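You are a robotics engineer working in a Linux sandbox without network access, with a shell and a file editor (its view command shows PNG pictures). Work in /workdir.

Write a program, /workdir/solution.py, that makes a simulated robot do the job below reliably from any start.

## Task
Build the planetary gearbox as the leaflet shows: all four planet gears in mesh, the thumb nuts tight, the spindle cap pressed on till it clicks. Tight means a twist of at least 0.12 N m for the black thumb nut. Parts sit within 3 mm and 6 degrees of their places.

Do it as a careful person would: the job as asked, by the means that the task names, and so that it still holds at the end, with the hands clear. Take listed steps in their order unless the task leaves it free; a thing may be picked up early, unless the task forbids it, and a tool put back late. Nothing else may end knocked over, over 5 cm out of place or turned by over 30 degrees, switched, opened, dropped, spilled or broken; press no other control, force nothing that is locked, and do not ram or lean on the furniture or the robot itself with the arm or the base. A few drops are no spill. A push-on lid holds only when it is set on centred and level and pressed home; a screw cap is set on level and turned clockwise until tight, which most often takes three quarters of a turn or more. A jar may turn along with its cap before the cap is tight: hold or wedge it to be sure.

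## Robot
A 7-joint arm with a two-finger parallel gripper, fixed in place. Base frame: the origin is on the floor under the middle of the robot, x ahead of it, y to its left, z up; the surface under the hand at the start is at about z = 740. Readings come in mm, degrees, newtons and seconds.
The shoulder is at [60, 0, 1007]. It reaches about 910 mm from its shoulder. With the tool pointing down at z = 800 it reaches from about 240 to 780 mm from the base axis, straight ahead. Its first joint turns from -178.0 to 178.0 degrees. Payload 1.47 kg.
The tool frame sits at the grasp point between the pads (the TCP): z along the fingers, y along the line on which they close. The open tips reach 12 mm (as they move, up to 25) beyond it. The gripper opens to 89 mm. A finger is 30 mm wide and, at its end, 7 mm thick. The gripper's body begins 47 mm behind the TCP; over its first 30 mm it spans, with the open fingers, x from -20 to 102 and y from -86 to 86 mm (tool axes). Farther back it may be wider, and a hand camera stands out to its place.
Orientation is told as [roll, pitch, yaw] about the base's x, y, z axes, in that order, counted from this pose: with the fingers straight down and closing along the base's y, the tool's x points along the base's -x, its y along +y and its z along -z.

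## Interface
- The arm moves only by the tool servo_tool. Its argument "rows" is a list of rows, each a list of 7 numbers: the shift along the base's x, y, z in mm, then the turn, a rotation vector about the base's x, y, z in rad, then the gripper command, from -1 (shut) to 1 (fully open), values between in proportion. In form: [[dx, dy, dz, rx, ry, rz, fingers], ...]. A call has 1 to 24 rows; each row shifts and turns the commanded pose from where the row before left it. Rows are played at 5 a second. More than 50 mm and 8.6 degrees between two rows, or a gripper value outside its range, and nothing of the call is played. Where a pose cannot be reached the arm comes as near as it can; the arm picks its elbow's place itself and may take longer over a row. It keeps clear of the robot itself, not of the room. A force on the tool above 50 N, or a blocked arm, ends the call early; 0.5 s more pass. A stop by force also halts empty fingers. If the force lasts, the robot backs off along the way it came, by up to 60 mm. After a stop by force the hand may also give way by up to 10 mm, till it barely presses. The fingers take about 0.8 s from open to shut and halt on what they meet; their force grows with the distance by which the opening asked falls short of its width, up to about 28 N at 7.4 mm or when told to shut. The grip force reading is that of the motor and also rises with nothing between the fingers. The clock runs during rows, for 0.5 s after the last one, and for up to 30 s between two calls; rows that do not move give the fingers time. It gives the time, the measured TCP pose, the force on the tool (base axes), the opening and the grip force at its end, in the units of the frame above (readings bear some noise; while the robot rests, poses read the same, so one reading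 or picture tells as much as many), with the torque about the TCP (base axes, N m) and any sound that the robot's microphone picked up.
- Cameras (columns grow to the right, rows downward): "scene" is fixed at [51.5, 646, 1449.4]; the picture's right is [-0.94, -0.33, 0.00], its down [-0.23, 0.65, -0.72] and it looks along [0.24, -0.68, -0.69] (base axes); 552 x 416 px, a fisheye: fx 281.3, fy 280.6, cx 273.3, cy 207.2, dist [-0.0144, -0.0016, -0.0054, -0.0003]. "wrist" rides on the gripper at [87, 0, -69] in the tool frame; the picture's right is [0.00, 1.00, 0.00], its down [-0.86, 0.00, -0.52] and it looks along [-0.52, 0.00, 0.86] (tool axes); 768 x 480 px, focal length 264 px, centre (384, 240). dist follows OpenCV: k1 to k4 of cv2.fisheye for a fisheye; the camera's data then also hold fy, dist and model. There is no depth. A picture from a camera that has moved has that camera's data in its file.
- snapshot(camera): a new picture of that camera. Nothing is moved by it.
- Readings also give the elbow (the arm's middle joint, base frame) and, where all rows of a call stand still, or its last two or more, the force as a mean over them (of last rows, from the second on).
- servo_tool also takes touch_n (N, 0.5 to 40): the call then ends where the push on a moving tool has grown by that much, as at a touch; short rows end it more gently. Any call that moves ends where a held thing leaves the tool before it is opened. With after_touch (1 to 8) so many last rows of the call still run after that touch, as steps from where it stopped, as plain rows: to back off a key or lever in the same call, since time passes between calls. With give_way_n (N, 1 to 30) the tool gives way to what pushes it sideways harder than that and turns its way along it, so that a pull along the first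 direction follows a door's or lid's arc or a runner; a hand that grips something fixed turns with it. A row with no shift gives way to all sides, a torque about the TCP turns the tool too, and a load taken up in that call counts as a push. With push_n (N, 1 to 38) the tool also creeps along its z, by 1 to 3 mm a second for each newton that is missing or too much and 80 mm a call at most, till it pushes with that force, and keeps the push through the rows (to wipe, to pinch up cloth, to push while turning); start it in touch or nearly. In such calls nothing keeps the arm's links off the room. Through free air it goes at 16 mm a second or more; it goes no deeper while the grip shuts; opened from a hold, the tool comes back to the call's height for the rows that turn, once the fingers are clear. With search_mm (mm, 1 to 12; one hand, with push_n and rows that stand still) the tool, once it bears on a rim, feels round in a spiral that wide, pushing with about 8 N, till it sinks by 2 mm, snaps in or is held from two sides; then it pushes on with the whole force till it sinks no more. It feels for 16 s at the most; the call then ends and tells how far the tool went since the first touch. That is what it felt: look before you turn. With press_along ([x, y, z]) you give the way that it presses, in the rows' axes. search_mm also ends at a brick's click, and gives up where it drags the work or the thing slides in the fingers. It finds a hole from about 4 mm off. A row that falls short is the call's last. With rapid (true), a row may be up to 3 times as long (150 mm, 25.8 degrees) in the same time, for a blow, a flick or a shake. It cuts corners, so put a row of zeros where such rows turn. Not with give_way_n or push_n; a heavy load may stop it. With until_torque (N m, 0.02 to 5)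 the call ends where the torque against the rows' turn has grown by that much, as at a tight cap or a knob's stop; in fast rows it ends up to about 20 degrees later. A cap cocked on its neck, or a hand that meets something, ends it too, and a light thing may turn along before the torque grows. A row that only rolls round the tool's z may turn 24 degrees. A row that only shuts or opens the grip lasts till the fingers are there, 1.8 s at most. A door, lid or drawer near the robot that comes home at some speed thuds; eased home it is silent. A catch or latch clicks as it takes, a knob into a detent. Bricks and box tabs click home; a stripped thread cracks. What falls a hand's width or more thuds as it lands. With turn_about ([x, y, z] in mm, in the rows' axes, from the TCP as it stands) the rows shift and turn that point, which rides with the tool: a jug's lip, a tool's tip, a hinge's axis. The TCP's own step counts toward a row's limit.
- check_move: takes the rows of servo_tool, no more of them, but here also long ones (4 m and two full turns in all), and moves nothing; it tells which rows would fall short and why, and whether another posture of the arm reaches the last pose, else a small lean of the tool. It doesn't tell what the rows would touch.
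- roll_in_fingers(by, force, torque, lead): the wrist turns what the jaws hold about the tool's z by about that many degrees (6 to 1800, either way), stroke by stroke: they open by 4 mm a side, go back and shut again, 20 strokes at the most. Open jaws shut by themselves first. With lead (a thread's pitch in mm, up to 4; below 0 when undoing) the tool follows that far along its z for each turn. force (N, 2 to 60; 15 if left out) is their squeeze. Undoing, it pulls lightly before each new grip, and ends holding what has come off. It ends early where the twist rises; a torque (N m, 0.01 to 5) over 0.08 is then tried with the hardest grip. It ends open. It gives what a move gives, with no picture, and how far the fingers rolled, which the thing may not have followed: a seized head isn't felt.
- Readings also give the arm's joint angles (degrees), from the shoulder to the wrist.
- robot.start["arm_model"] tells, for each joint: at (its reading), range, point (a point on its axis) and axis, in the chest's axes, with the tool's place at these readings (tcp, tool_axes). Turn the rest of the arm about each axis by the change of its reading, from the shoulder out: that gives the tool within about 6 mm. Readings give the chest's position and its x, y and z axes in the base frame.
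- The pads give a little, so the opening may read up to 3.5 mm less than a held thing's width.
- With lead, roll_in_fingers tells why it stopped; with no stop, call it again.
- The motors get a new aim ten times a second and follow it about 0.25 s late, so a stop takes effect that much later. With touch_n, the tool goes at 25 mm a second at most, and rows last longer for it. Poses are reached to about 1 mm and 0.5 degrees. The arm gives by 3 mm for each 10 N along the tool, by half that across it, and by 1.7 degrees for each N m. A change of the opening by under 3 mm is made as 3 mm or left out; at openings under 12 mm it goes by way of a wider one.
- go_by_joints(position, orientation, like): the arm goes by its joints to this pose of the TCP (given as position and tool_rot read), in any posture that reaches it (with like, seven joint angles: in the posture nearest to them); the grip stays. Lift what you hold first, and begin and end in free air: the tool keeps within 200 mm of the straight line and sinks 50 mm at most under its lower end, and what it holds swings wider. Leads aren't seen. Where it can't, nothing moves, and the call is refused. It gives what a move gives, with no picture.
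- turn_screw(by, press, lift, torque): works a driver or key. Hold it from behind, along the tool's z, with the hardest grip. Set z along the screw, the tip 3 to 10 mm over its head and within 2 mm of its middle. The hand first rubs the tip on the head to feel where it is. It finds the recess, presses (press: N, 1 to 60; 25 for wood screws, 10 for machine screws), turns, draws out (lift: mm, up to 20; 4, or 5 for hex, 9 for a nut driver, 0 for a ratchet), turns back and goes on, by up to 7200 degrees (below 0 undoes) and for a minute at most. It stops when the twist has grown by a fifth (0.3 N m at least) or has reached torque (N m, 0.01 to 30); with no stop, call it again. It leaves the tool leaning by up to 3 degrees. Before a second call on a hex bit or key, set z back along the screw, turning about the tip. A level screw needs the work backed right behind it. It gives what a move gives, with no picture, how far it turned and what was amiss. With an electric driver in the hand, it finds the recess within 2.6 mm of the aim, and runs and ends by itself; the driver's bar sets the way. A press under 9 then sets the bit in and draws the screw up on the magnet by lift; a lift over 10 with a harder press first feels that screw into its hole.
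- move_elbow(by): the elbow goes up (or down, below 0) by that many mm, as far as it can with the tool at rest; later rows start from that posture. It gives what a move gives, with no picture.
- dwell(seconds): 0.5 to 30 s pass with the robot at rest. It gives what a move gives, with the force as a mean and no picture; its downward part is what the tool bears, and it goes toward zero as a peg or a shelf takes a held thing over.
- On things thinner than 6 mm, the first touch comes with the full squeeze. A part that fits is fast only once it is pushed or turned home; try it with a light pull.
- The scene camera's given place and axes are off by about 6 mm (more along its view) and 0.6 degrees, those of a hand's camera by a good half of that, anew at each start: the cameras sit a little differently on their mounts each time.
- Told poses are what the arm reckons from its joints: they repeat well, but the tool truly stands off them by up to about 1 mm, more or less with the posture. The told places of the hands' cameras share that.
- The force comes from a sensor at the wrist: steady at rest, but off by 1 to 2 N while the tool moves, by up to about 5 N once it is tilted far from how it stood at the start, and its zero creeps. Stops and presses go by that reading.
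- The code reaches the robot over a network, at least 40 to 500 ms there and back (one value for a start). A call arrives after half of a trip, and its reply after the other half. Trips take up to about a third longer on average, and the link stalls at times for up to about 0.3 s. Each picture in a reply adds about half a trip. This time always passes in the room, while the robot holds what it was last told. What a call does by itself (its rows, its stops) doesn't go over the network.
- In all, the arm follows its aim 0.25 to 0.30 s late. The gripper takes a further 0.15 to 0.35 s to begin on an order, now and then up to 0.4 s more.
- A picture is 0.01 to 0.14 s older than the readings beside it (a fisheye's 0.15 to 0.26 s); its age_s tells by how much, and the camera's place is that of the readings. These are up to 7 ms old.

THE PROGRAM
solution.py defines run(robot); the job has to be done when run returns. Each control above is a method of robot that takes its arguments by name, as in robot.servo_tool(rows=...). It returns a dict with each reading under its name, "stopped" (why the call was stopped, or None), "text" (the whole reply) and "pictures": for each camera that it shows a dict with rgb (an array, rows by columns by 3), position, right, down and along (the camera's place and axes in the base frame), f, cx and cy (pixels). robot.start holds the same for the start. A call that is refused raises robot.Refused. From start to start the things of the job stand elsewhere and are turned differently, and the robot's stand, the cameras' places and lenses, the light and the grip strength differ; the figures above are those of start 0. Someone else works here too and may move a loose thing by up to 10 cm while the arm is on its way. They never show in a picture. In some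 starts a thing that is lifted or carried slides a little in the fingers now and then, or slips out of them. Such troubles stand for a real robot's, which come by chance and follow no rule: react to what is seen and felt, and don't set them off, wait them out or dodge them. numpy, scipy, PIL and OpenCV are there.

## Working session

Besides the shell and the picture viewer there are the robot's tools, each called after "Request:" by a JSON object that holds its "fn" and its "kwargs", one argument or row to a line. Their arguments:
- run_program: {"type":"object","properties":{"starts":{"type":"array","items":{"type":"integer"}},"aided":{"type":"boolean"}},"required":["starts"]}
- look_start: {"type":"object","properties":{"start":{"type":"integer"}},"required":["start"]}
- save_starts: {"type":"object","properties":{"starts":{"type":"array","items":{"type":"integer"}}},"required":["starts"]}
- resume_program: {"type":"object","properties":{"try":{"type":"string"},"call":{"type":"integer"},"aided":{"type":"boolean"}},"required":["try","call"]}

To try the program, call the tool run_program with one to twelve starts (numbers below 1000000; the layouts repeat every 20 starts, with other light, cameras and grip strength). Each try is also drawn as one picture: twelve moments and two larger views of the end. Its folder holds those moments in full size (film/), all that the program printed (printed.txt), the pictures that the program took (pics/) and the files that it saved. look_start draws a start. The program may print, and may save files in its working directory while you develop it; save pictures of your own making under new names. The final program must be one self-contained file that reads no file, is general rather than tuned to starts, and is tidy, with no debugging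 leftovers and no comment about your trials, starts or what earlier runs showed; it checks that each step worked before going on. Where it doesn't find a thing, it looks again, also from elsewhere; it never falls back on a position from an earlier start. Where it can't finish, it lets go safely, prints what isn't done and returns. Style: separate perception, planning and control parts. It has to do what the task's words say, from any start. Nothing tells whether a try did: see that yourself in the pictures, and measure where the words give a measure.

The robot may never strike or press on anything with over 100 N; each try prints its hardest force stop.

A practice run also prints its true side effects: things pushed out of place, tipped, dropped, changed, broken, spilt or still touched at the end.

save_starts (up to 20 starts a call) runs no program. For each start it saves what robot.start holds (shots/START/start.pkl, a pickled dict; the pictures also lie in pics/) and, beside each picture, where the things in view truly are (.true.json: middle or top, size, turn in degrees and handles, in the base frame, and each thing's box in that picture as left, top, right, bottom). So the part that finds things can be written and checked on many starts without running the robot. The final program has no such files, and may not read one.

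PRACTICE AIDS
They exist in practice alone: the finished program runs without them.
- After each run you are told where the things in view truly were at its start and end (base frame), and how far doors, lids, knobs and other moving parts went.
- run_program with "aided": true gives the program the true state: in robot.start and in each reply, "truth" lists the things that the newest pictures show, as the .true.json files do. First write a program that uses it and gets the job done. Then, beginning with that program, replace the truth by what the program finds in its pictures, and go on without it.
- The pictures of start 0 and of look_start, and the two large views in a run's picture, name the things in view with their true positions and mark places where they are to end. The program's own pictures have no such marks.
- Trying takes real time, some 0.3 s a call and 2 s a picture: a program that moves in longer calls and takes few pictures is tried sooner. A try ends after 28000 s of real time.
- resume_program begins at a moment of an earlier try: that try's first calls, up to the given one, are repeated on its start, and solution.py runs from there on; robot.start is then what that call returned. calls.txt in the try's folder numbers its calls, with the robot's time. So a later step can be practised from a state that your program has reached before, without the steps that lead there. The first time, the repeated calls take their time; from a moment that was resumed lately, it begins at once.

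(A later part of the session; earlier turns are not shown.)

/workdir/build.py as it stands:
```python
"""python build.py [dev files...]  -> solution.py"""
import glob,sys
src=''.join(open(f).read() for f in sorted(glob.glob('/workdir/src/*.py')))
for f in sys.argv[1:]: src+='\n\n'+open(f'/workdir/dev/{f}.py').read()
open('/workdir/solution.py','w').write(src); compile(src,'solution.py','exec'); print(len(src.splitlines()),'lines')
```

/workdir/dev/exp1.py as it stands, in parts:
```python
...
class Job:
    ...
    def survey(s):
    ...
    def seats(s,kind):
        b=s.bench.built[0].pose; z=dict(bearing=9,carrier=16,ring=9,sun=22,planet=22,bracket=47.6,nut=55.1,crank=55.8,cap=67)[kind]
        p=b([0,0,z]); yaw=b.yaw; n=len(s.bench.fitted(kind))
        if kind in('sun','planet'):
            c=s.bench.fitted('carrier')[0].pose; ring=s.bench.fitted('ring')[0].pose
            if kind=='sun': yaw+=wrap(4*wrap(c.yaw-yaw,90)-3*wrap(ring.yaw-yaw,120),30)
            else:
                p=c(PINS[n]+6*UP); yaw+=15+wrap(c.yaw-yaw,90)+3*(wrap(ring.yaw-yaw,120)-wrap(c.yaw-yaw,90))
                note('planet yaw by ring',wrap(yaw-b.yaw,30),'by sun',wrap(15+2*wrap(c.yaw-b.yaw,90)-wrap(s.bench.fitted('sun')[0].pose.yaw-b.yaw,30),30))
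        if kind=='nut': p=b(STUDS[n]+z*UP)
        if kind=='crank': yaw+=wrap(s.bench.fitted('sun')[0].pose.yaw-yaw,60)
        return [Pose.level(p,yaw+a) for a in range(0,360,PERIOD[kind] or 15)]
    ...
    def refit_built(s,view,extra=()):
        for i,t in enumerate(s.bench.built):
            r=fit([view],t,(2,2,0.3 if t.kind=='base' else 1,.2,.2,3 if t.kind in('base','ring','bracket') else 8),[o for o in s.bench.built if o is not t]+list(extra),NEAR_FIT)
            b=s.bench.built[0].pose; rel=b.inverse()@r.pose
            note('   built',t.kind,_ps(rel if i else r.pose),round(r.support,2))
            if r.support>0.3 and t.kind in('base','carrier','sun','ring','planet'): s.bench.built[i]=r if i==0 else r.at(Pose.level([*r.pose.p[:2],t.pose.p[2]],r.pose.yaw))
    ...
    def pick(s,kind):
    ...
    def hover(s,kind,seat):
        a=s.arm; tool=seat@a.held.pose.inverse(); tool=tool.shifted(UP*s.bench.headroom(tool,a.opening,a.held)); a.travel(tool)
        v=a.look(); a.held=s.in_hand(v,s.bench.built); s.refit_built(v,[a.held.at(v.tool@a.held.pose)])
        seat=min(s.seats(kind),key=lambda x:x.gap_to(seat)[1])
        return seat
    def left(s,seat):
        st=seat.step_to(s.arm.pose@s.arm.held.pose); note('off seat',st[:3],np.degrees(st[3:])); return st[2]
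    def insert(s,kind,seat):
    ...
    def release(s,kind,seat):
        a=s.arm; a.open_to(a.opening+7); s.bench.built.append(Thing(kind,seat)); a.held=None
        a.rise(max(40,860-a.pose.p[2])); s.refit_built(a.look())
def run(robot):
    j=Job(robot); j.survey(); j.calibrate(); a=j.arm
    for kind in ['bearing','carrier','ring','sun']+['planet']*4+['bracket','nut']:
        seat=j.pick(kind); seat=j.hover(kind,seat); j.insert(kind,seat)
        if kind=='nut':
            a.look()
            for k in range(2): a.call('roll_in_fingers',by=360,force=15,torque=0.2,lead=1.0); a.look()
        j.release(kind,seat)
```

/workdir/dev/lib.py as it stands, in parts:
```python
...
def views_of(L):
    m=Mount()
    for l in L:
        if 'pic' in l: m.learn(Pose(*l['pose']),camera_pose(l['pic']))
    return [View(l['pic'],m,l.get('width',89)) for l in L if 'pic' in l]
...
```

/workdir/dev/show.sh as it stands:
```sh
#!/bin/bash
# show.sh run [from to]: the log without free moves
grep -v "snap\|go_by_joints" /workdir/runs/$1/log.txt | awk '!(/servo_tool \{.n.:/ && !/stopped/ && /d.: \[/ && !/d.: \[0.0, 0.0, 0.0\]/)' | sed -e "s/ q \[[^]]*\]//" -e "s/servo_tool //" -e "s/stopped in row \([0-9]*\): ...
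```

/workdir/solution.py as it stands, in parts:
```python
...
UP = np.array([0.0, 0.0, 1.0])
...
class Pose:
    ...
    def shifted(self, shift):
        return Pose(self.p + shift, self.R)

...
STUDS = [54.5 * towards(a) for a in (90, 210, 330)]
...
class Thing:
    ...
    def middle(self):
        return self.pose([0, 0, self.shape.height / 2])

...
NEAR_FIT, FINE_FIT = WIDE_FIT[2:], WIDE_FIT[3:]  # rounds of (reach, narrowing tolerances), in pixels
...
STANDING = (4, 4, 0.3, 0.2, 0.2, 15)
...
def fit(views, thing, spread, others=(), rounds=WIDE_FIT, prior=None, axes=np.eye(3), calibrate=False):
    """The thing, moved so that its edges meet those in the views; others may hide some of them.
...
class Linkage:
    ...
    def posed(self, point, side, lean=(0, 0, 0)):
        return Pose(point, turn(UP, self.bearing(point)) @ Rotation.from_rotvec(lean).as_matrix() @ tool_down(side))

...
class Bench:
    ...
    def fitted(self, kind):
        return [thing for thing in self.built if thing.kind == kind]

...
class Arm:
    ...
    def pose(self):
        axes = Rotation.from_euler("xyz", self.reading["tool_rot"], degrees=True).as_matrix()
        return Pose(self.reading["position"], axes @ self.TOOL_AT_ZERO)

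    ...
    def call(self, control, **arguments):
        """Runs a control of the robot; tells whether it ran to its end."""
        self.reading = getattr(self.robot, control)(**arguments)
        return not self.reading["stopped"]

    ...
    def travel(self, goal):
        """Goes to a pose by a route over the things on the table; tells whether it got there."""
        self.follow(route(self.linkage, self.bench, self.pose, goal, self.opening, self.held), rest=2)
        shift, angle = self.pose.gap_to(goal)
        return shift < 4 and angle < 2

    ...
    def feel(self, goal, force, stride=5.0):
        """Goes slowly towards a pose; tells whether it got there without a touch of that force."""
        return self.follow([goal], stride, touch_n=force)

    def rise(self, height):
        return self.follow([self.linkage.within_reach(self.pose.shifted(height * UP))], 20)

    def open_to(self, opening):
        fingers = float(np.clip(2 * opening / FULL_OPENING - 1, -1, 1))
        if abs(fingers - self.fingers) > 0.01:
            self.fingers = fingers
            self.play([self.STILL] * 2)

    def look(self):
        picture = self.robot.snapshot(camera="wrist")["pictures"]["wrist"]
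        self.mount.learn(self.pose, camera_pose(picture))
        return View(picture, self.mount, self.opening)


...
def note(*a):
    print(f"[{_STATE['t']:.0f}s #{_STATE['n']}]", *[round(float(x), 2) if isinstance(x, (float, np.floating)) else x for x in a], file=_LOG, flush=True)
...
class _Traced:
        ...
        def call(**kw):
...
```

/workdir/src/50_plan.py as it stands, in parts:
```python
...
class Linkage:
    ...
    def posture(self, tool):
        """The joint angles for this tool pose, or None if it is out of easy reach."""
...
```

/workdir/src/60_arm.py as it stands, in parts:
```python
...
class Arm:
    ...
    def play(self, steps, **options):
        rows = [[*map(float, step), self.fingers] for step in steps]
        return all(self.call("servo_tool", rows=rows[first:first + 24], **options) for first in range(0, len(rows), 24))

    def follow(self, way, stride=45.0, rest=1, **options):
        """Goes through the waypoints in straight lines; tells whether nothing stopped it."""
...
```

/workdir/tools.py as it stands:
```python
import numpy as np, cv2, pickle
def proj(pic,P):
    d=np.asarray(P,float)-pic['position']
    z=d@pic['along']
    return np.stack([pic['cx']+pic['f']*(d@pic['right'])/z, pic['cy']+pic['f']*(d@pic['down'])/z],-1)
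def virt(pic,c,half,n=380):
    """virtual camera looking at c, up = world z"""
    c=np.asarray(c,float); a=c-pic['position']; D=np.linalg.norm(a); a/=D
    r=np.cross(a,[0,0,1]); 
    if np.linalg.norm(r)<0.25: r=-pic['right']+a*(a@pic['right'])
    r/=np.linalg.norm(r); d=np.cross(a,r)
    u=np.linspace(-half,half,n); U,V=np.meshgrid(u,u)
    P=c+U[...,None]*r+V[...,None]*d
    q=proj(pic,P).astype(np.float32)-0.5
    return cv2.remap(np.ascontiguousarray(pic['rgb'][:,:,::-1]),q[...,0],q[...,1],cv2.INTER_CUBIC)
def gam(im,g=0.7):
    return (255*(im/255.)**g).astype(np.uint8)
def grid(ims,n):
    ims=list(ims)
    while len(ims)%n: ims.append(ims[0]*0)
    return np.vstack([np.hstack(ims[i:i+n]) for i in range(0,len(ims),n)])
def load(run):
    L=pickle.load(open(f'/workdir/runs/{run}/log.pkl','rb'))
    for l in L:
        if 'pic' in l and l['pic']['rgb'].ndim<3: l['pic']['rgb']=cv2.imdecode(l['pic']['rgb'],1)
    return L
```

```bash
cd /workdir && cat > tmp/t3.py <<'E'
exec(open('/workdir/dev/lib.py').read())
L=load('006_start5'); V=views_of(L); ims=[]
for i in (-4,-3,-2,-1):
    ims.append(gam(cv2.resize(V[i].rgb[150:400,234:534,::-1],None,fx=1.28,fy=1.28,interpolation=cv2.INTER_CUBIC)))
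cv2.imwrite('tmp/a.png',grid(ims,4))
for l in L[-5:]: print([(t['centre'],t['yaw'],t['tilt'],t['foot_top_z']) for t in l['truth'] if 'nut' in t['name'] and t['centre'][2]>790])
print([(t['name'],t['foot_top_z']) for t in L[-1]['truth'] if t['centre'][2]>760])
print([(t['name'],t['foot_top_z']) for l in L[8:12] for t in l['truth'] if 'bear' in t['name']])
E
python tmp/t3.py; grep "the tool went" runs/006_start*/log.txt | sed 's/.*{.the tool went/went/' | cut -c1-420; grep "off seat\|PLAN" runs/006_start5/log.txt | cut -c1-70 | tail -32
```

```text
[([412.0, 317.0, 835.0], 46.0, 0, [828.0, 842.0])]
[([413.0, 316.0, 809.0], 46.0, 0, [802.0, 816.0])]
[([413.0, 316.0, 808.0], 47.0, 0, [801.0, 815.0])]
[([413.0, 316.0, 807.0], 48.0, 0, [800.0, 814.0])]
[([413.0, 316.0, 807.0], 48.0, 0, [800.0, 814.0])]
[('gearbox base', [740.0, 816.0]), ('planet carrier', [757.0, 781.0]), ('ring gear', [750.0, 789.0]), ('sun gear', [763.0, 805.0]), ('planet gear', [763.0, 786.0]), ('planet gear', [763.0, 786.0]), ('planet gear', [763.0, 786.0]), ('planet gear', [763.0, 786.0]), ('top bracket', [789.0, 796.0]), ('gearbox crank', [749.0, 781.0]), ('black thumb nut', [800.0, 814.0]), ('gearbox leaflet', [740.0, 1005.0])]
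[('thrust bearing', [828.0, 835.0]), ('thrust bearing', [750.0, 757.0]), ('thrust bearing', [750.0, 757.0]), ('thrust bearing', [750.0, 757.0])]
went since the first touch': [-1.0, -2.2, -0.1], 'stopped in row 3': 'it sank and bears again, or is held from two sides; the commanded pose is now the measured one'} stopped in row 3: it sank and bears again, or is held from two sides; the commanded pose is now the measured o 
went since the first touch': [-0.5, -2.1, 0.0], 'stopped in row 3': 'it sank and bears again, or is held from two sides; the commanded pose is now the measured one'} stopped in row 3: it sank and bears again, or is held from two sides; the commanded pose is now the measured o 
went since the first touch': [-0.9, -3.6, -52.7], 'stopped in row 3': 'it sank and bears again, or is held from two sides; the commanded pose is now the measured one'} stopped in row 3: it sank and bears again, or is held from two sides; the commanded pose is now the measured o 
went since the first touch': [-0.6, -1.5, -40.2], 'stopped in row 3': 'it sank and bears again, or is held from two sides; the commanded pose is now the measured one'} stopped in row 3: it sank and bears again, or is held from two sides; the commanded pose is now the measured o 
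went since the first touch': [-7.3, -2.9, -14.1], 'stopped in row 3': 'it sank and bears again, or is held from two sides; the commanded pose is now the measured one'} stopped in row 3: it sank and bears again, or is held from two sides; the commanded pose is now the measured o 
went since the first touch': [2.1, 0.2, -5.1], 'stopped in row 3': 'it sank and bears again, or is held from two sides; the commanded pose is now the measured one'} stopped in row 3: it sank and bears again, or is held from two sides; the commanded pose is now the measured o 
went since the first touch': [-2.2, -2.8, -0.9], 'stopped in row 3': 'it sank and bears again, or is held from two sides; the commanded pose is now the measured one'} stopped in row 3: it sank and bears again, or is held from two sides; the commanded pose is now the measured o 
went since the first touch': [-3.4, -4.0, -1.6], 'stopped in row 3': 'it sank and bears again, or is held from two sides; the commanded pose is now the measured one'} stopped in row 3: it sank and bears again, or is held from two sides; the commanded pose is now the measured o 
went since the first touch': [-1.4, -2.8, -52.8], 'stopped in row 3': 'it sank and bears again, or is held from two sides; the commanded pose is now the measured one'} stopped in row 3: it sank and bears again, or is held from two sides; the commanded pose is now the measured o 
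went since the first touch': [-0.9, 0.2, -13.9], 'stopped in row 3': 'it sank and bears again, or is held from two sides; the commanded pose is now the measured one'} stopped in row 3: it sank and bears again, or is held from two sides; the commanded pose is now the measured o 
went since the first touch': [-2.1, -1.8, -0.1]}  
[82s #42] off seat [0.14 0.44 1.24] [-0.33  0.02  0.21]
[87s #46] PLAN ring <ring p[132.07 523.73 749.  ] yaw-74.0 tilt0.0 s0.
[103s #57] off seat [ 0.56  0.78 58.1 ] [ 0.03 -0.05 -0.01]
[107s #59] off seat [ 0.62 -0.2   1.71] [ 0.05 -0.15 -0.01]
[115s #60] off seat [-0.09 -2.23  2.96] [ 0.8  -1.81 -0.3 ]
[116s #61] off seat [ 0.11 -2.03  2.56] [ 0.8  -1.81 -0.3 ]
[127s #62] off seat [-1.62 -4.79  3.11] [ 0.99 -4.04  0.09]
[128s #63] off seat [-1.37 -4.31  2.99] [ 0.97 -3.94  0.09]
[132s #67] PLAN sun <sun p[172. 357. 749.] yaw-40.0 tilt0.0 s0.00> [ 0
[151s #78] off seat [-0.45  0.02 58.5 ] [ 0.06 -0.22  0.09]
[154s #80] off seat [ 0.05 -0.28 53.1 ] [ 0.06 -0.22  0.09]
[160s #81] off seat [-0.9  -2.59  0.4 ] [ 0.04 -0.54 -0.01]
[164s #85] PLAN planet <planet p[579.  64. 749.] yaw-66.0 tilt0.0 s0.0
[189s #96] off seat [ 0.12  0.21 22.3 ] [0.07 0.03 0.02]
[191s #98] off seat [-0.01  0.42 14.9 ] [ 0.09 -0.07  0.02]
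[200s #99] off seat [-0.4   0.61  0.62] [-0.53 -0.51  0.64]
[204s #103] PLAN planet <planet p[123. 396. 749.] yaw-40.0 tilt0.0 s0.
[228s #114] off seat [ 0.49  0.81 22.42] [ 0.16 -0.4   0.05]
[231s #116] off seat [ 0.26 -0.19  0.01] [-0.27 -0.07  0.04]
[235s #120] PLAN planet <planet p[642.  29. 749.] yaw-103.0 tilt0.0 s0
[258s #131] off seat [-0.1   0.56 21.64] [ 0.06 -0.14 -0.11]
[261s #133] off seat [ 0.71  0.4  -0.04] [ 0.25  0.26 -0.11]
[265s #137] PLAN planet <planet p[ 75. 436. 749.] yaw-40.0 tilt0.0 s0.
[291s #148] off seat [-0.33  1.   21.97] [ 0.16  0.05 -0.19]
[293s #150] off seat [ 0.68  0.56 14.28] [ 0.09  0.18 -0.2 ]
[312s #151] off seat [-1.37 -0.72  0.11] [ 0.85 -0.39  0.61]
[316s #155] PLAN bracket <bracket p[659.38  96.7  749.  ] yaw-34.0 til
[336s #166] off seat [-0.12 -0.59 20.51] [-0.3   0.09  0.08]
[339s #168] off seat [0.11 0.84 1.16] [ 0.04 -0.2  -0.42]
[343s #172] PLAN nut <nut p[459.  61. 749.] yaw12.0 tilt0.0 s0.00> [ 0
[362s #183] off seat [ 0.11  0.32 11.28] [ 0.33  0.01 -0.07]
[365s #185] off seat [0.26 0.47 6.79] [-0.11  0.28 -0.08]
```

View /workdir/tmp/a.png

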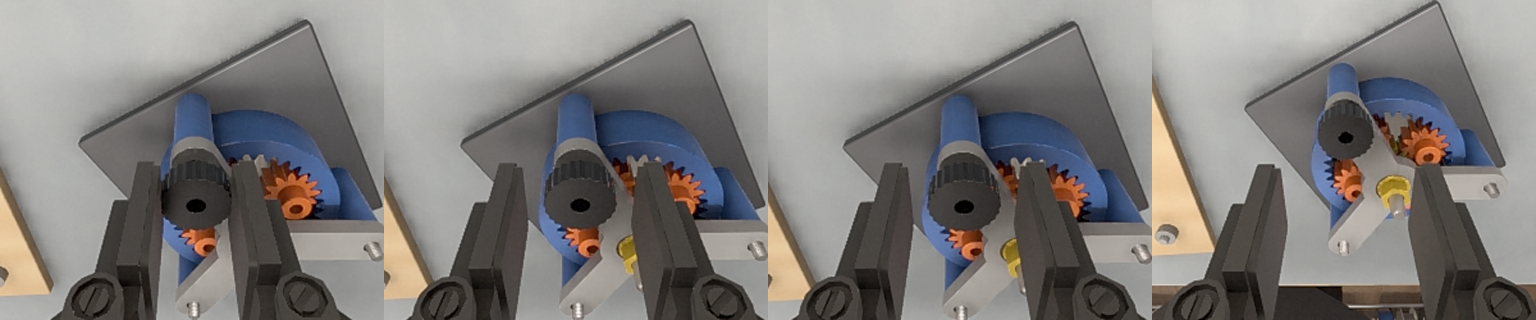

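```bash
cd /workdir
python - <<'E'
s=open('/workdir/dev/exp1.py').read()
s=s[:s.index('def run(robot)')]
s=s.replace("z=dict(bearing=9,carrier=16,ring=9,sun=22,planet=22,bracket=47.6,nut=55.1,crank=55.8,cap=67)","z=dict(bearing=10,carrier=17,ring=10,sun=23,planet=23,bracket=48.8,nut=56.3,crank=56.8,cap=67)")
s+='''
def run(robot):
    j=Job(robot); a=j.arm; a.rise(60); j.survey(); b=j.bench.built[0]
    on=[t for t in j.bench.loose if np.linalg.norm(t.middle[:2]-b.middle[:2])<70]; j.bench.loose=[t for t in j.bench.loose if t not in on]; j.bench.built+=on
    V=[]
    for side in (-100,0,100):
        t=j.linkage.posed(b.pose.p+130*UP,side); a.travel(t.shifted(-20*t.R[:,0])); V.append(a.look())
    r=fit(V,b,STANDING,on,calibrate=True); r=fit(V,r,STANDING,on,calibrate=True,rounds=NEAR_FIT,prior=b.pose); j.bench.built[0]=r; note(r,a.mount.error.p)
    j.refit_built(V[1])
    k=int(np.argmin([np.linalg.norm(r.pose(s)[:2]-j.bench.fitted('nut')[0].pose.p[:2]) for s in STUDS])); STUDS[:]=STUDS[k:]+STUDS[:k]
    tool=j.linkage.posed(r.pose(STUDS[0])*[1,1,0]+UP*830,0); a.open_to(34); a.travel(tool.shifted(30*UP)); a.feel(tool,5)
    def tighten(torque):
        for k in range(3):
            a.call('roll_in_fingers',by=1800,force=15,torque=torque,lead=1.0); note(a.reading['text'][-400:])
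            a.look(); note([(t['name'],t['centre'],t['yaw']) for t in robot.truth if 'base' in t['name'] or 'nut' in t['name']])
            if a.reading['fingers rolled']<1790: break
    tighten(0.2); a.rise(40)
    for kind in ['crank','cap']:
        seat=j.pick(kind); seat=j.hover(kind,seat); j.insert(kind,seat)
        if kind=='cap':
            a.look(); a.feel(a.pose.shifted(-12*UP),15,2); j.left(seat); a.look()
        j.release(kind,seat)
    top=j.bench.built[0].pose([0,0,76]); tool=j.linkage.posed(top+55*UP,0); a.travel(tool); a.open_to(0)
    a.feel(tool.shifted(-30*UP),3); a.look()
    for f in (10,20,35): a.feel(a.pose.shifted(-15*UP),f,2); note(a.reading['text'][-300:])
    a.rise(40); a.open_to(60); a.look(); note([(t['name'],t['centre'],t['yaw'],t['foot_top_z']) for t in robot.truth])
'''
open('/workdir/dev/exp2.py','w').write(s)
E
python build.py exp2 trace; tail -3 runs/006_start5/calls.txt | cut -c1-200
```

```text
1034 lines
192 426.0 s servo_tool
193 427.5 s servo_tool
194 427.6 s snapshot
```

Request:
{"fn": "resume_program", "kwargs": {
  "try": "006_start5",
  "call": 194,
  "aided": true
}}

```text
start 5: the program ran to its end; ended at 604 s after 67 calls; force stops 0; side effects: none; picture: runs/007_start5/film.png
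truly, at the start (base frame, mm): gearbox base middle [403.0, 269.0, 778.0], turned -15.0 degrees; thrust bearing middle [221.0, 314.0, 759.0], turned -40.0 degrees; planet carrier middle [286.0, 367.0, 761.0], turned 157.0 degrees; ring gear middle [140.0, 526.0, 768.0], turned -74.0 degrees; sun gear middle [172.0, 357.0, 770.0], turned -40.0 degrees; planet gear middle [75.0, 436.0, 760.0], turned -40.0 degrees; planet gear middle [123.0, 396.0, 760.0], turned -40.0 degrees; planet gear middle [579.0, 64.0, 760.0], turned -66.0 degrees; planet gear middle [642.0, 29.0, 760.0], turned -103.0 degrees; top bracket middle [667.0, 108.0, 753.0], turned -34.0 degrees; gearbox crank middle [591.0, 167.0, 765.0], turned -75.0 degrees; black thumb nut middle [459.0, 61.0, 756.0], turned 12.0 degrees; black thumb nut middle [515.0, 26.0, 756.0], turned -52.0 degrees; black thumb nut middle [571.0, 15.0, 756.0], turned -34.0 degrees; spindle cap middle [623.0, -20.0, 756.0], turned -34.0 degrees; gear board middle [199.0, 436.0, 750.0], turned -40.0 degrees
truly, at the end (base frame, mm): gearbox base middle [401.0, 264.0, 778.0], turned -14.0 degrees; planet carrier middle [401.0, 264.0, 769.0], turned 170.0 degrees; ring gear middle [406.0, 258.0, 769.0], turned -134.0 degrees; sun gear middle [400.0, 264.0, 784.0], turned -121.0 degrees; planet gear middle [405.0, 287.0, 774.0], turned -66.0 degrees; planet gear middle [396.0, 240.0, 774.0], turned -66.0 degrees; planet gear middle [377.0, 268.0, 774.0], turned -66.0 degrees; planet gear middle [424.0, 260.0, 774.0], turned -125.0 degrees; top bracket middle [410.0, 254.0, 793.0], turned -134.0 degrees; gearbox crank middle [414.0, 264.0, 813.0], turned -2.0 degrees; black thumb nut middle [413.0, 316.0, 804.0], turned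 90.0 degrees; black thumb nut middle [515.0, 26.0, 756.0], turned -52.0 degrees; black thumb nut middle [571.0, 15.0, 756.0], turned -34.0 degrees; spindle cap middle [401.0, 264.0, 813.0], turned -14.0 degrees; gearbox leaflet middle [616.0, 456.0, 873.0], turned -39.0 degrees; cover board middle [594.0, 99.0, 744.0], turned -34.0 degrees
```

```bash
cd /workdir && ls runs | tail -2 && W=520 dev/show.sh $(ls runs | tail -1) | grep -v "built \|n: 2, d: \[0.0, 0.0, 0.0\]" | sed -n 2,80p
```

```text
006_start5
007_start5
[451s #13] <base p[400.38 263.41 740.04] yaw-13.5 tilt0.1 s0.77> [-1.76 -1.3 5.13]
[460s #16] {touch_n: 5, n: 7, d: [0.7, 0.1, -29.8]} -> [412.3, 316.4, 829.6] [0.3, 0.2, -138.2] F [-0.1, 0.1, -0.2] T [0.0, -0.01, 0.01] w 33.7 0.1 
[524s #17] roll_in_fingers {by: 1800, force: 15, torque: 0.2, lead: 1.0} -> [413.6, 316.5, 827.1] [0.5, 0.6, 81.7] F [-0.28, 0.36, -0.76] T [0.0, -0.04, 0.0] w 37.7 0.0 {fingers rolled: 1040.0, strokes: 7} 
[524s #17] 
position: [413.6, 316.5, 827.1]
tool_rot: [0.5, 0.6, 81.7]
ft_force: [-0.3, 0.0, -0.1]
mean force: [-0.28, 0.36, -0.76]
torque: [0.0, -0.04, 0.0]
grip_width: 37.7
grip_force: 0.0
joint angles: [29.7, 13.4, 12.4, 125.5, -4.3, 42.3, 143.3]
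elbow: [157.0, 67.9, 1280.1]
chest position: [0.1, 0.1, 1007.0]
chest axes: [[1.0, 0.0, 0.0], [0.0, 1.0, 0.0], [0.0, 0.0, 1.0]]
fingers rolled: 1040.0
strokes: 7
[524s #18] [(gearbox base, [400.0, 264.0, 778.0], -14.0), (black thumb nut, [413.0, 316.0, 804.0], 90.0), (black thumb nut, [515.0, 26.0, 756.0], -52.0), (black thumb nut, [571.0, 15.0, 756.0], -34.0)]
[526s #19] PLAN crank <crank p[587.76 179.07 749. ] yaw-75.0 tilt0.0 s0.00> [30. 0. 36.14] 90.0 3.0 0.8
[531s #21] found <crank p[587.08 179.17 749.15] yaw-74.7 tilt0.2 s0.73> [-0.68 0.09 0.15]
[535s #23] {touch_n: 6, n: 7, d: [0.8, 0.1, -25.3]} -> [595.5, 150.6, 785.6] [0.2, 0.1, -164.6] F [-0.2, 0.4, -0.4] T [-0.05, -0.02, 0.0] w 23.5 0.1 
[536s #25] in hand [ 0.73 -0.09 -0.92] [ 0.02 -0.16 0.29] 0.68
[544s #29] in hand [ 0.78 -0.11 -0.92] [0.02 0.11 0.28] 0.67
[546s #30] off seat [ 0.04 0.72 11.98] [0.11 0.15 0.05]
[548s #32] {touch_n: 6, n: 4, d: [-0.2, -0.6, -14.1]} -> [431.0, 265.1, 841.2] [0.2, 0.2, -85.4] F [-0.1, 0.2, -0.5] T [-0.02, -0.02, 0.0] w 15.0 28.1 TOUCH
[548s #32] off seat [1.14 0.12 8.78] [0.11 0.15 0.05]
[555s #33] {push_n: 10, search_mm: 3, n: 3, d: [0.0, 0.0, 0.0]} -> [430.7, 262.7, 832.5] [-0.7, -0.2, -84.9] F [-0.31, 0.43, 6.94] T [-0.06, -0.01, 0.0] w 15.0 27.6 {the tool went since the first touch: [-0.9, -2.8, -8.3], stopped in row 3: it sank and bears again, or is held from two sides; the commanded pose is now the measured one} stopped in row 3: it sank and bears again, or is held from two sides; the commanded pose is now the measured o 
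[555s #33] off seat [ 0.33 -2.84 0.55] [-0.37 1.01 0.55]
[559s #37] PLAN cap <cap p[623. -20. 749.] yaw-34.0 tilt0.0 s0.00> [ 0. 0. 29.16] 30.0 0.0 0.52
[566s #39] found <cap p[622.02 -20.06 749.03] yaw-32.7 tilt0.0 s0.73> [-0.98 -0.06 0.03]
[569s #41] {touch_n: 6, n: 6, d: [-0.4, -0.9, -24.9]} -> [622.0, -21.2, 777.5] [-0.2, 0.0, 175.8] F [0.0, 0.3, -0.3] T [-0.03, 0.0, 0.0] w 26.5 0.1 
[571s #43] in hand [ 0.65 1.01 -0.33] [ 0.8 0.78 -0.11] 0.49
[577s #47] in hand [ 0.24 1.19 -0.23] [ 0.27 -0.11 -0.04] 0.66
[579s #48] off seat [ 0.45 -0.33 13.43] [0.16 0.05 0.02]
[581s #50] {touch_n: 6, n: 5, d: [-0.6, 0.4, -15.6]} -> [400.2, 263.2, 842.9] [-0.1, 0.0, -163.6] F [-2.2, 0.7, 0.2] T [0.0, 0.05, 0.0] w 18.0 28.0 TOUCH
[581s #50] off seat [ 0. -0.25 6.23] [0.13 0.15 0.11]
[585s #53] off seat [-0.25 0.07 -1.17] [0.16 0.05 0.02]
[594s #60] {touch_n: 3, n: 7, d: [0.2, -0.1, -29.2]} -> [400.7, 264.2, 845.3] [-0.1, 0.0, -142.1] F [-0.5, -0.1, 0.6] T [-0.04, 0.03, 0.0] w 0.0 22.1 TOUCH
[596s #62] {touch_n: 10, n: 9, d: [0.0, 0.0, -15.0]} -> [400.8, 264.3, 845.3] [-0.1, 0.0, -142.1] F [-0.7, -0.2, 0.6] T [-0.03, 0.02, 0.01] w 0.0 21.9 TOUCH
[596s #62] allow a turn about the tools z of: [170.0, -180.0]
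chest position: [0.1, 0.1, 1007.0]
chest axes: [[1.0, 0.0, 0.0], [0.0, 1.0, 0.0], [0.0, 0.0, 1.0]]
TOUCH r4
[598s #63] {touch_n: 20, n: 9, d: [0.0, 0.0, -15.0]} -> [401.1, 264.4, 845.2] [-0.1, 0.0, -142.1] F [-0.5, -0.1, 0.6] T [-0.02, -0.03, 0.0] w 0.0 22.1 TOUCH
[598s #63] allow a turn about the tools z of: [170.0, -180.0]
chest position: [0.1, 0.1, 1007.0]
chest axes: [[1.0, 0.0, 0.0], [0.0, 1.0, 0.0], [0.0, 0.0, 1.0]]
TOUCH r6
[600s #64] {touch_n: 35, n: 9, d: [0.0, 0.0, -15.0]} -> [401.9, 265.4, 845.4] [-0.1, 0.0, -142.1] F [-1.3, -0.7, 2.8] T [-0.06, 0.03, 0.01] w 0.0 22.1 TOUCH
[600s #64] a turn about the tools z of: [170.0, -180.0]
chest position: [0.1, 0.1, 1007.0]
chest axes: [[1.0, 0.0, 0.0001], [0.0, 1.0, 0.0], [-0.0001, 0.0, 1.0]]
TOUCH r9
[604s #67] [(gearbox base, [401.0, 264.0, 778.0], -14.0, [740.0, 816.0]), (thrust bearing, [401.0, 264.0, 753.0], -89.0, [750.0, 757.0]), (planet carrier, [401.0, 264.0, 769.0], 170.0, [757.0, 781.0]), (ring gear, [406.0, 258.0, 769.0], -134.0, [750.0, 789.0]), (sun gear, [400.0, 264.0, 784.0], -121.0, [763.0, 805.0]), (planet gear, [405.0, 287.0, 774.0], -66.0, [763.0, 786.0]), (planet gear, [396.0, 240.0, 774.0], -66.0, [763.0, 786.0]), (planet gear, [377.0, 268.0, 774.0], -66.0, [763.0, 786.0]), (planet gear, [4
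```

```bash
cd /workdir && grep -n -i "click\|sound\|heard" runs/007_start5/log.txt runs/006_start*/log.txt | cut -c1-400 | head; grep "#5[0-7]\]" runs/007_start5/log.txt | grep -v built | cut -c1-420; grep "#67\]" runs/007_start5/log.txt | tail -1 | cut -c700-1500; ls -la --time-style=full-iso runs/006_start5/log.pkl runs/006_start5/film.png runs/007_start5/log.pkl runs/006_start25/log.pkl dev/exp1.py runs/007_start5/pics | cut -c30-120 | head -30; cat runs/007_start5/printed.txt | tail -5
```

```text
runs/007_start5/log.txt:129:[585s #53]    servo_tool {'touch_n': 15, 'n': 8, 'd': [0.0, 0.0, -12.0]} -> [399.9, 263.5, 835.5] [-0.1, 0.1, -163.7] F [-0.1, 0.4, 0.1] T [0.0, 0.01, 0.02] w 18.0 27.9 q [14, 5, 24, 136, -3, 40, 24] {'heard': 'snap', 'stopped in row 8': "the force on the tool changed by as much as was asked; the commanded pose now lies on the row's line, as far along as the tool got"} 
[581s #50]    servo_tool {'touch_n': 6, 'n': 5, 'd': [-0.6, 0.4, -15.6]} -> [400.2, 263.2, 842.9] [-0.1, 0.0, -163.6] F [-2.2, 0.7, 0.2] T [0.0, 0.05, 0.0] w 18.0 28.0 q [14, 4, 24, 135, -2, 41, 23] {'stopped in row 4': "the force on the tool changed by as much as was asked; the commanded pose now lies on the row's line, as far along as the tool got"} stopped in row 4: the force on the tool changed by as much as was 
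[581s #50] off seat [ 0.   -0.25  6.23] [0.13 0.15 0.11]
[582s #51]    servo_tool {'n': 2, 'd': [0.0, 0.0, 0.0]} -> [400.3, 263.2, 842.9] [-0.1, 0.0, -163.7] F [-2.27, 1.15, -0.36] T [-0.01, 0.05, 0.0] w 18.0 27.6 q [14, 4, 24, 135, -2, 41, 23]   
[582s #52]   snap 14
[585s #53]    servo_tool {'touch_n': 15, 'n': 8, 'd': [0.0, 0.0, -12.0]} -> [399.9, 263.5, 835.5] [-0.1, 0.1, -163.7] F [-0.1, 0.4, 0.1] T [0.0, 0.01, 0.02] w 18.0 27.9 q [14, 5, 24, 136, -3, 40, 24] {'heard': 'snap', 'stopped in row 8': "the force on the tool changed by as much as was asked; the commanded pose now lies on the row's line, as far along as the tool got"} stopped in row 8: the force on the tool changed 
[585s #53] off seat [-0.25  0.07 -1.17] [0.16 0.05 0.02]
[585s #54]   snap 15
[587s #55]    servo_tool {'n': 2, 'd': [0.0, 0.0, 0.0]} -> [400.3, 263.9, 835.6] [-0.1, 0.1, -163.7] F [-0.23, -0.03, -0.02] T [-0.02, 0.01, 0.0] w 24.8 0.1 q [14, 5, 24, 136, -3, 40, 24]   
[588s #56]    servo_tool {'n': 4, 'd': [0.0, 0.0, 40.0]} -> [400.3, 263.8, 876.3] [-0.1, 0.1, -163.7] F [-0.2, 0.4, -0.3] T [-0.06, -0.02, 0.0] w 24.8 0.0 q [14, 0, 24, 133, 0, 47, 21]   
[588s #57]   snap 16
.0, 830.0]), ('black thumb nut', [413.0, 316.0, 804.0], 90.0, [797.0, 811.0]), ('black thumb nut', [515.0, 26.0, 756.0], -52.0, [749.0, 763.0]), ('black thumb nut', [571.0, 15.0, 756.0], -34.0, [749.0, 763.0]), ('spindle cap', [401.0, 264.0, 813.0], -14.0, [806.0, 821.0]), ('gearbox leaflet', [616.0, 456.0, 873.0], -39.0, [740.0, 1005.0])]
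6102 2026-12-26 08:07:54.291608317 +0000 dev/exp1.py
0686 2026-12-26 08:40:09.015679029 +0000 runs/006_start25/log.pkl
8011 1970-01-01 00:00:00.000000000 +0000 runs/006_start5/film.png
5706 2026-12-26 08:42:02.699683184 +0000 runs/006_start5/log.pkl
4008 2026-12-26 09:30:05.179788537 +0000 runs/007_start5/log.pkl



96 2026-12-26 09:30:05.148957739 +0000 .
96 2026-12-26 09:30:44.099789959 +0000 ..
99 1970-01-01 00:00:00.000000000 +0000 230_wrist.json
01 1970-01-01 00:00:00.000000000 +0000 230_wrist.png
00 1970-01-01 00:00:00.000000000 +0000 233_wrist.json
87 1970-01-01 00:00:00.000000000 +0000 233_wrist.png
95 1970-01-01 00:00:00.000000000 +0000 235_wrist.json
68 1970-01-01 00:00:00.000000000 +0000 235_wrist.png
00 1970-01-01 00:00:00.000000000 +0000 237_wrist.json
76 1970-01-01 00:00:00.000000000 +0000 237_wrist.png
97 1970-01-01 00:00:00.000000000 +0000 239_wrist.json
36 1970-01-01 00:00:00.000000000 +0000 239_wrist.png
96 1970-01-01 00:00:00.000000000 +0000 242_wrist.json
47 1970-01-01 00:00:00.000000000 +0000 242_wrist.png
96 1970-01-01 00:00:00.000000000 +0000 244_wrist.json
08 1970-01-01 00:00:00.000000000 +0000 244_wrist.png
94 1970-01-01 00:00:00.000000000 +0000 250_wrist.json
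91 1970-01-01 00:00:00.000000000 +0000 250_wrist.png
98 1970-01-01 00:00:00.000000000 +0000 253_wrist.json
17 1970-01-01 00:00:00.000000000 +0000 253_wrist.png
98 1970-01-01 00:00:00.000000000 +0000 257_wrist.json
03 1970-01-01 00:00:00.000000000 +0000 257_wrist.png
```

View /workdir/runs/007_start5/film.png

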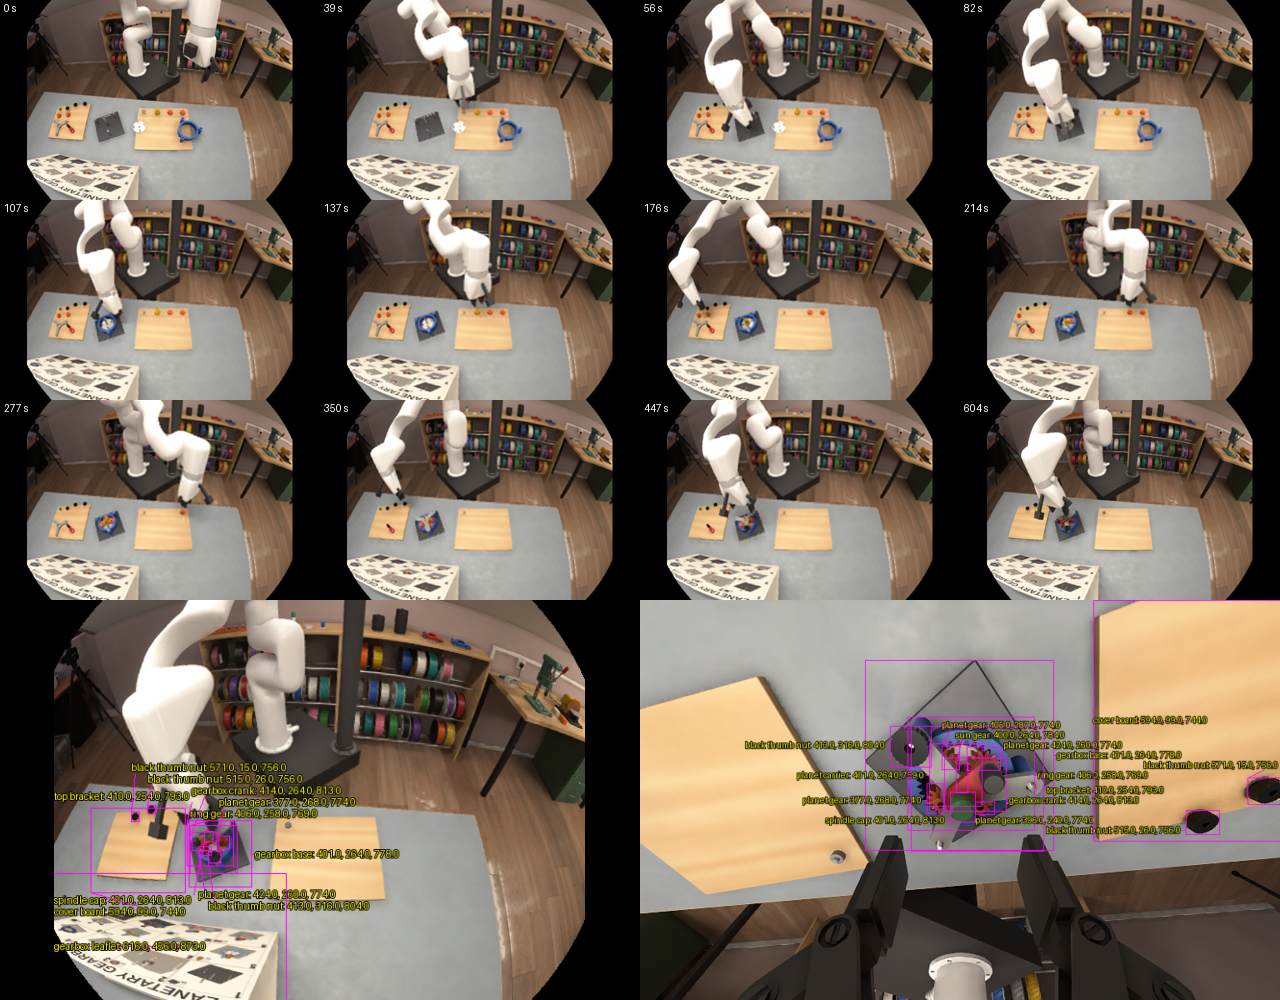

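```bash
cd /workdir
python - <<'E'
s=open('/workdir/dev/exp1.py').read()
s=s[:s.index('def run(robot)')]
s+='''
def run(robot):
    j=Job(robot); a=j.arm; K=j.linkage; a.fingers=2*43.5/89-1
    at=lambda side,z: K.posed(np.array([412.9,316.2,z]),side)
    def tell():
        a.look(); note([(t['name'],t['centre'],t['yaw'],t['foot_top_z']) for t in robot.truth if 'base' in t['name'] or ('nut' in t['name'] and t['centre'][2]>790)])
    def spin(angle,step,lead):
        n=int(np.ceil(abs(angle)/step)); return [np.r_[a.pose.axis*(-angle/360*lead/n),-a.pose.axis*np.radians(angle)/n]]*n
    a.open_to(33); a.travel(at(140,860)); a.feel(at(140,830),5); z=830
    for k in range(8):
        a.open_to(0)
        ok=a.play(spin(-280,23.5,1) if k<3 else spin(-280,12,1),until_torque=0.06)
        if not ok:
            tell(); a.play([a.STILL]*2)
            for tq in (0.1,0.1,0.1):
                a.play(spin(-30,2,1),until_torque=tq); a.play([a.STILL]*2); tell()
            break
        z-=280/360; a.open_to(33); a.play(spin(280,23.5,0)); a.follow([at(140,z)])
    a.open_to(33); tell(); a.rise(60)
    for p,side,lean in [([560,100,900],0,[0,-60,0]),([560,100,900],90,[60,0,0]),([560,100,900],-45,[-42,-42,0]),([520,100,900],0,[0,40,0])]:
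        t=K.posed(np.array(p,float),side,np.radians(lean)); note('IK',K.posture(t),t.R[:,0]); note(a.travel(t),a.reading['elbow'])
'''
open('/workdir/dev/exp3.py','w').write(s)
E
python build.py exp3 trace
```

```text
1029 lines
```

Request:
{"fn": "resume_program", "kwargs": {
  "try": "006_start5",
  "call": 194,
  "aided": true
}}

```text
start 5: the program ran to its end; ended at 523 s after 45 calls; force stops 0; side effects: none; picture: runs/008_start5/film.png
truly, at the start (base frame, mm): gearbox base middle [403.0, 269.0, 778.0], turned -15.0 degrees; thrust bearing middle [221.0, 314.0, 759.0], turned -40.0 degrees; planet carrier middle [286.0, 367.0, 761.0], turned 157.0 degrees; ring gear middle [140.0, 526.0, 768.0], turned -74.0 degrees; sun gear middle [172.0, 357.0, 770.0], turned -40.0 degrees; planet gear middle [75.0, 436.0, 760.0], turned -40.0 degrees; planet gear middle [123.0, 396.0, 760.0], turned -40.0 degrees; planet gear middle [579.0, 64.0, 760.0], turned -66.0 degrees; planet gear middle [642.0, 29.0, 760.0], turned -103.0 degrees; top bracket middle [667.0, 108.0, 753.0], turned -34.0 degrees; gearbox crank middle [591.0, 167.0, 765.0], turned -75.0 degrees; black thumb nut middle [459.0, 61.0, 756.0], turned 12.0 degrees; black thumb nut middle [515.0, 26.0, 756.0], turned -52.0 degrees; black thumb nut middle [571.0, 15.0, 756.0], turned -34.0 degrees; spindle cap middle [623.0, -20.0, 756.0], turned -34.0 degrees; gear board middle [199.0, 436.0, 750.0], turned -40.0 degrees
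truly, at the end (base frame, mm): gearbox base middle [400.0, 264.0, 778.0], turned -14.0 degrees; ring gear middle [406.0, 258.0, 769.0], turned -134.0 degrees; sun gear middle [401.0, 264.0, 784.0], turned -118.0 degrees; planet gear middle [404.0, 287.0, 774.0], turned -64.0 degrees; planet gear middle [396.0, 240.0, 774.0], turned -68.0 degrees; planet gear middle [377.0, 267.0, 774.0], turned -67.0 degrees; planet gear middle [424.0, 260.0, 774.0], turned -126.0 degrees; top bracket middle [410.0, 255.0, 793.0], turned -134.0 degrees; gearbox crank middle [591.0, 167.0, 765.0], turned -75.0 degrees; black thumb nut middle [413.0, 316.0, 803.0], turned -146.0 degrees; black thumb nut middle [515.0, 26.0, 756.0], turned -52.0 degrees; black thumb nut middle [571.0, 15.0, 756.0], turned -34.0 degrees; spindle cap middle [623.0, -20.0, 756.0], turned -34.0 degrees; cover board middle [594.0, 99.0, 744.0], turned -34.0 degrees; gearbox leaflet middle [616.0, 456.0, 873.0], turned -39.0 degrees
```

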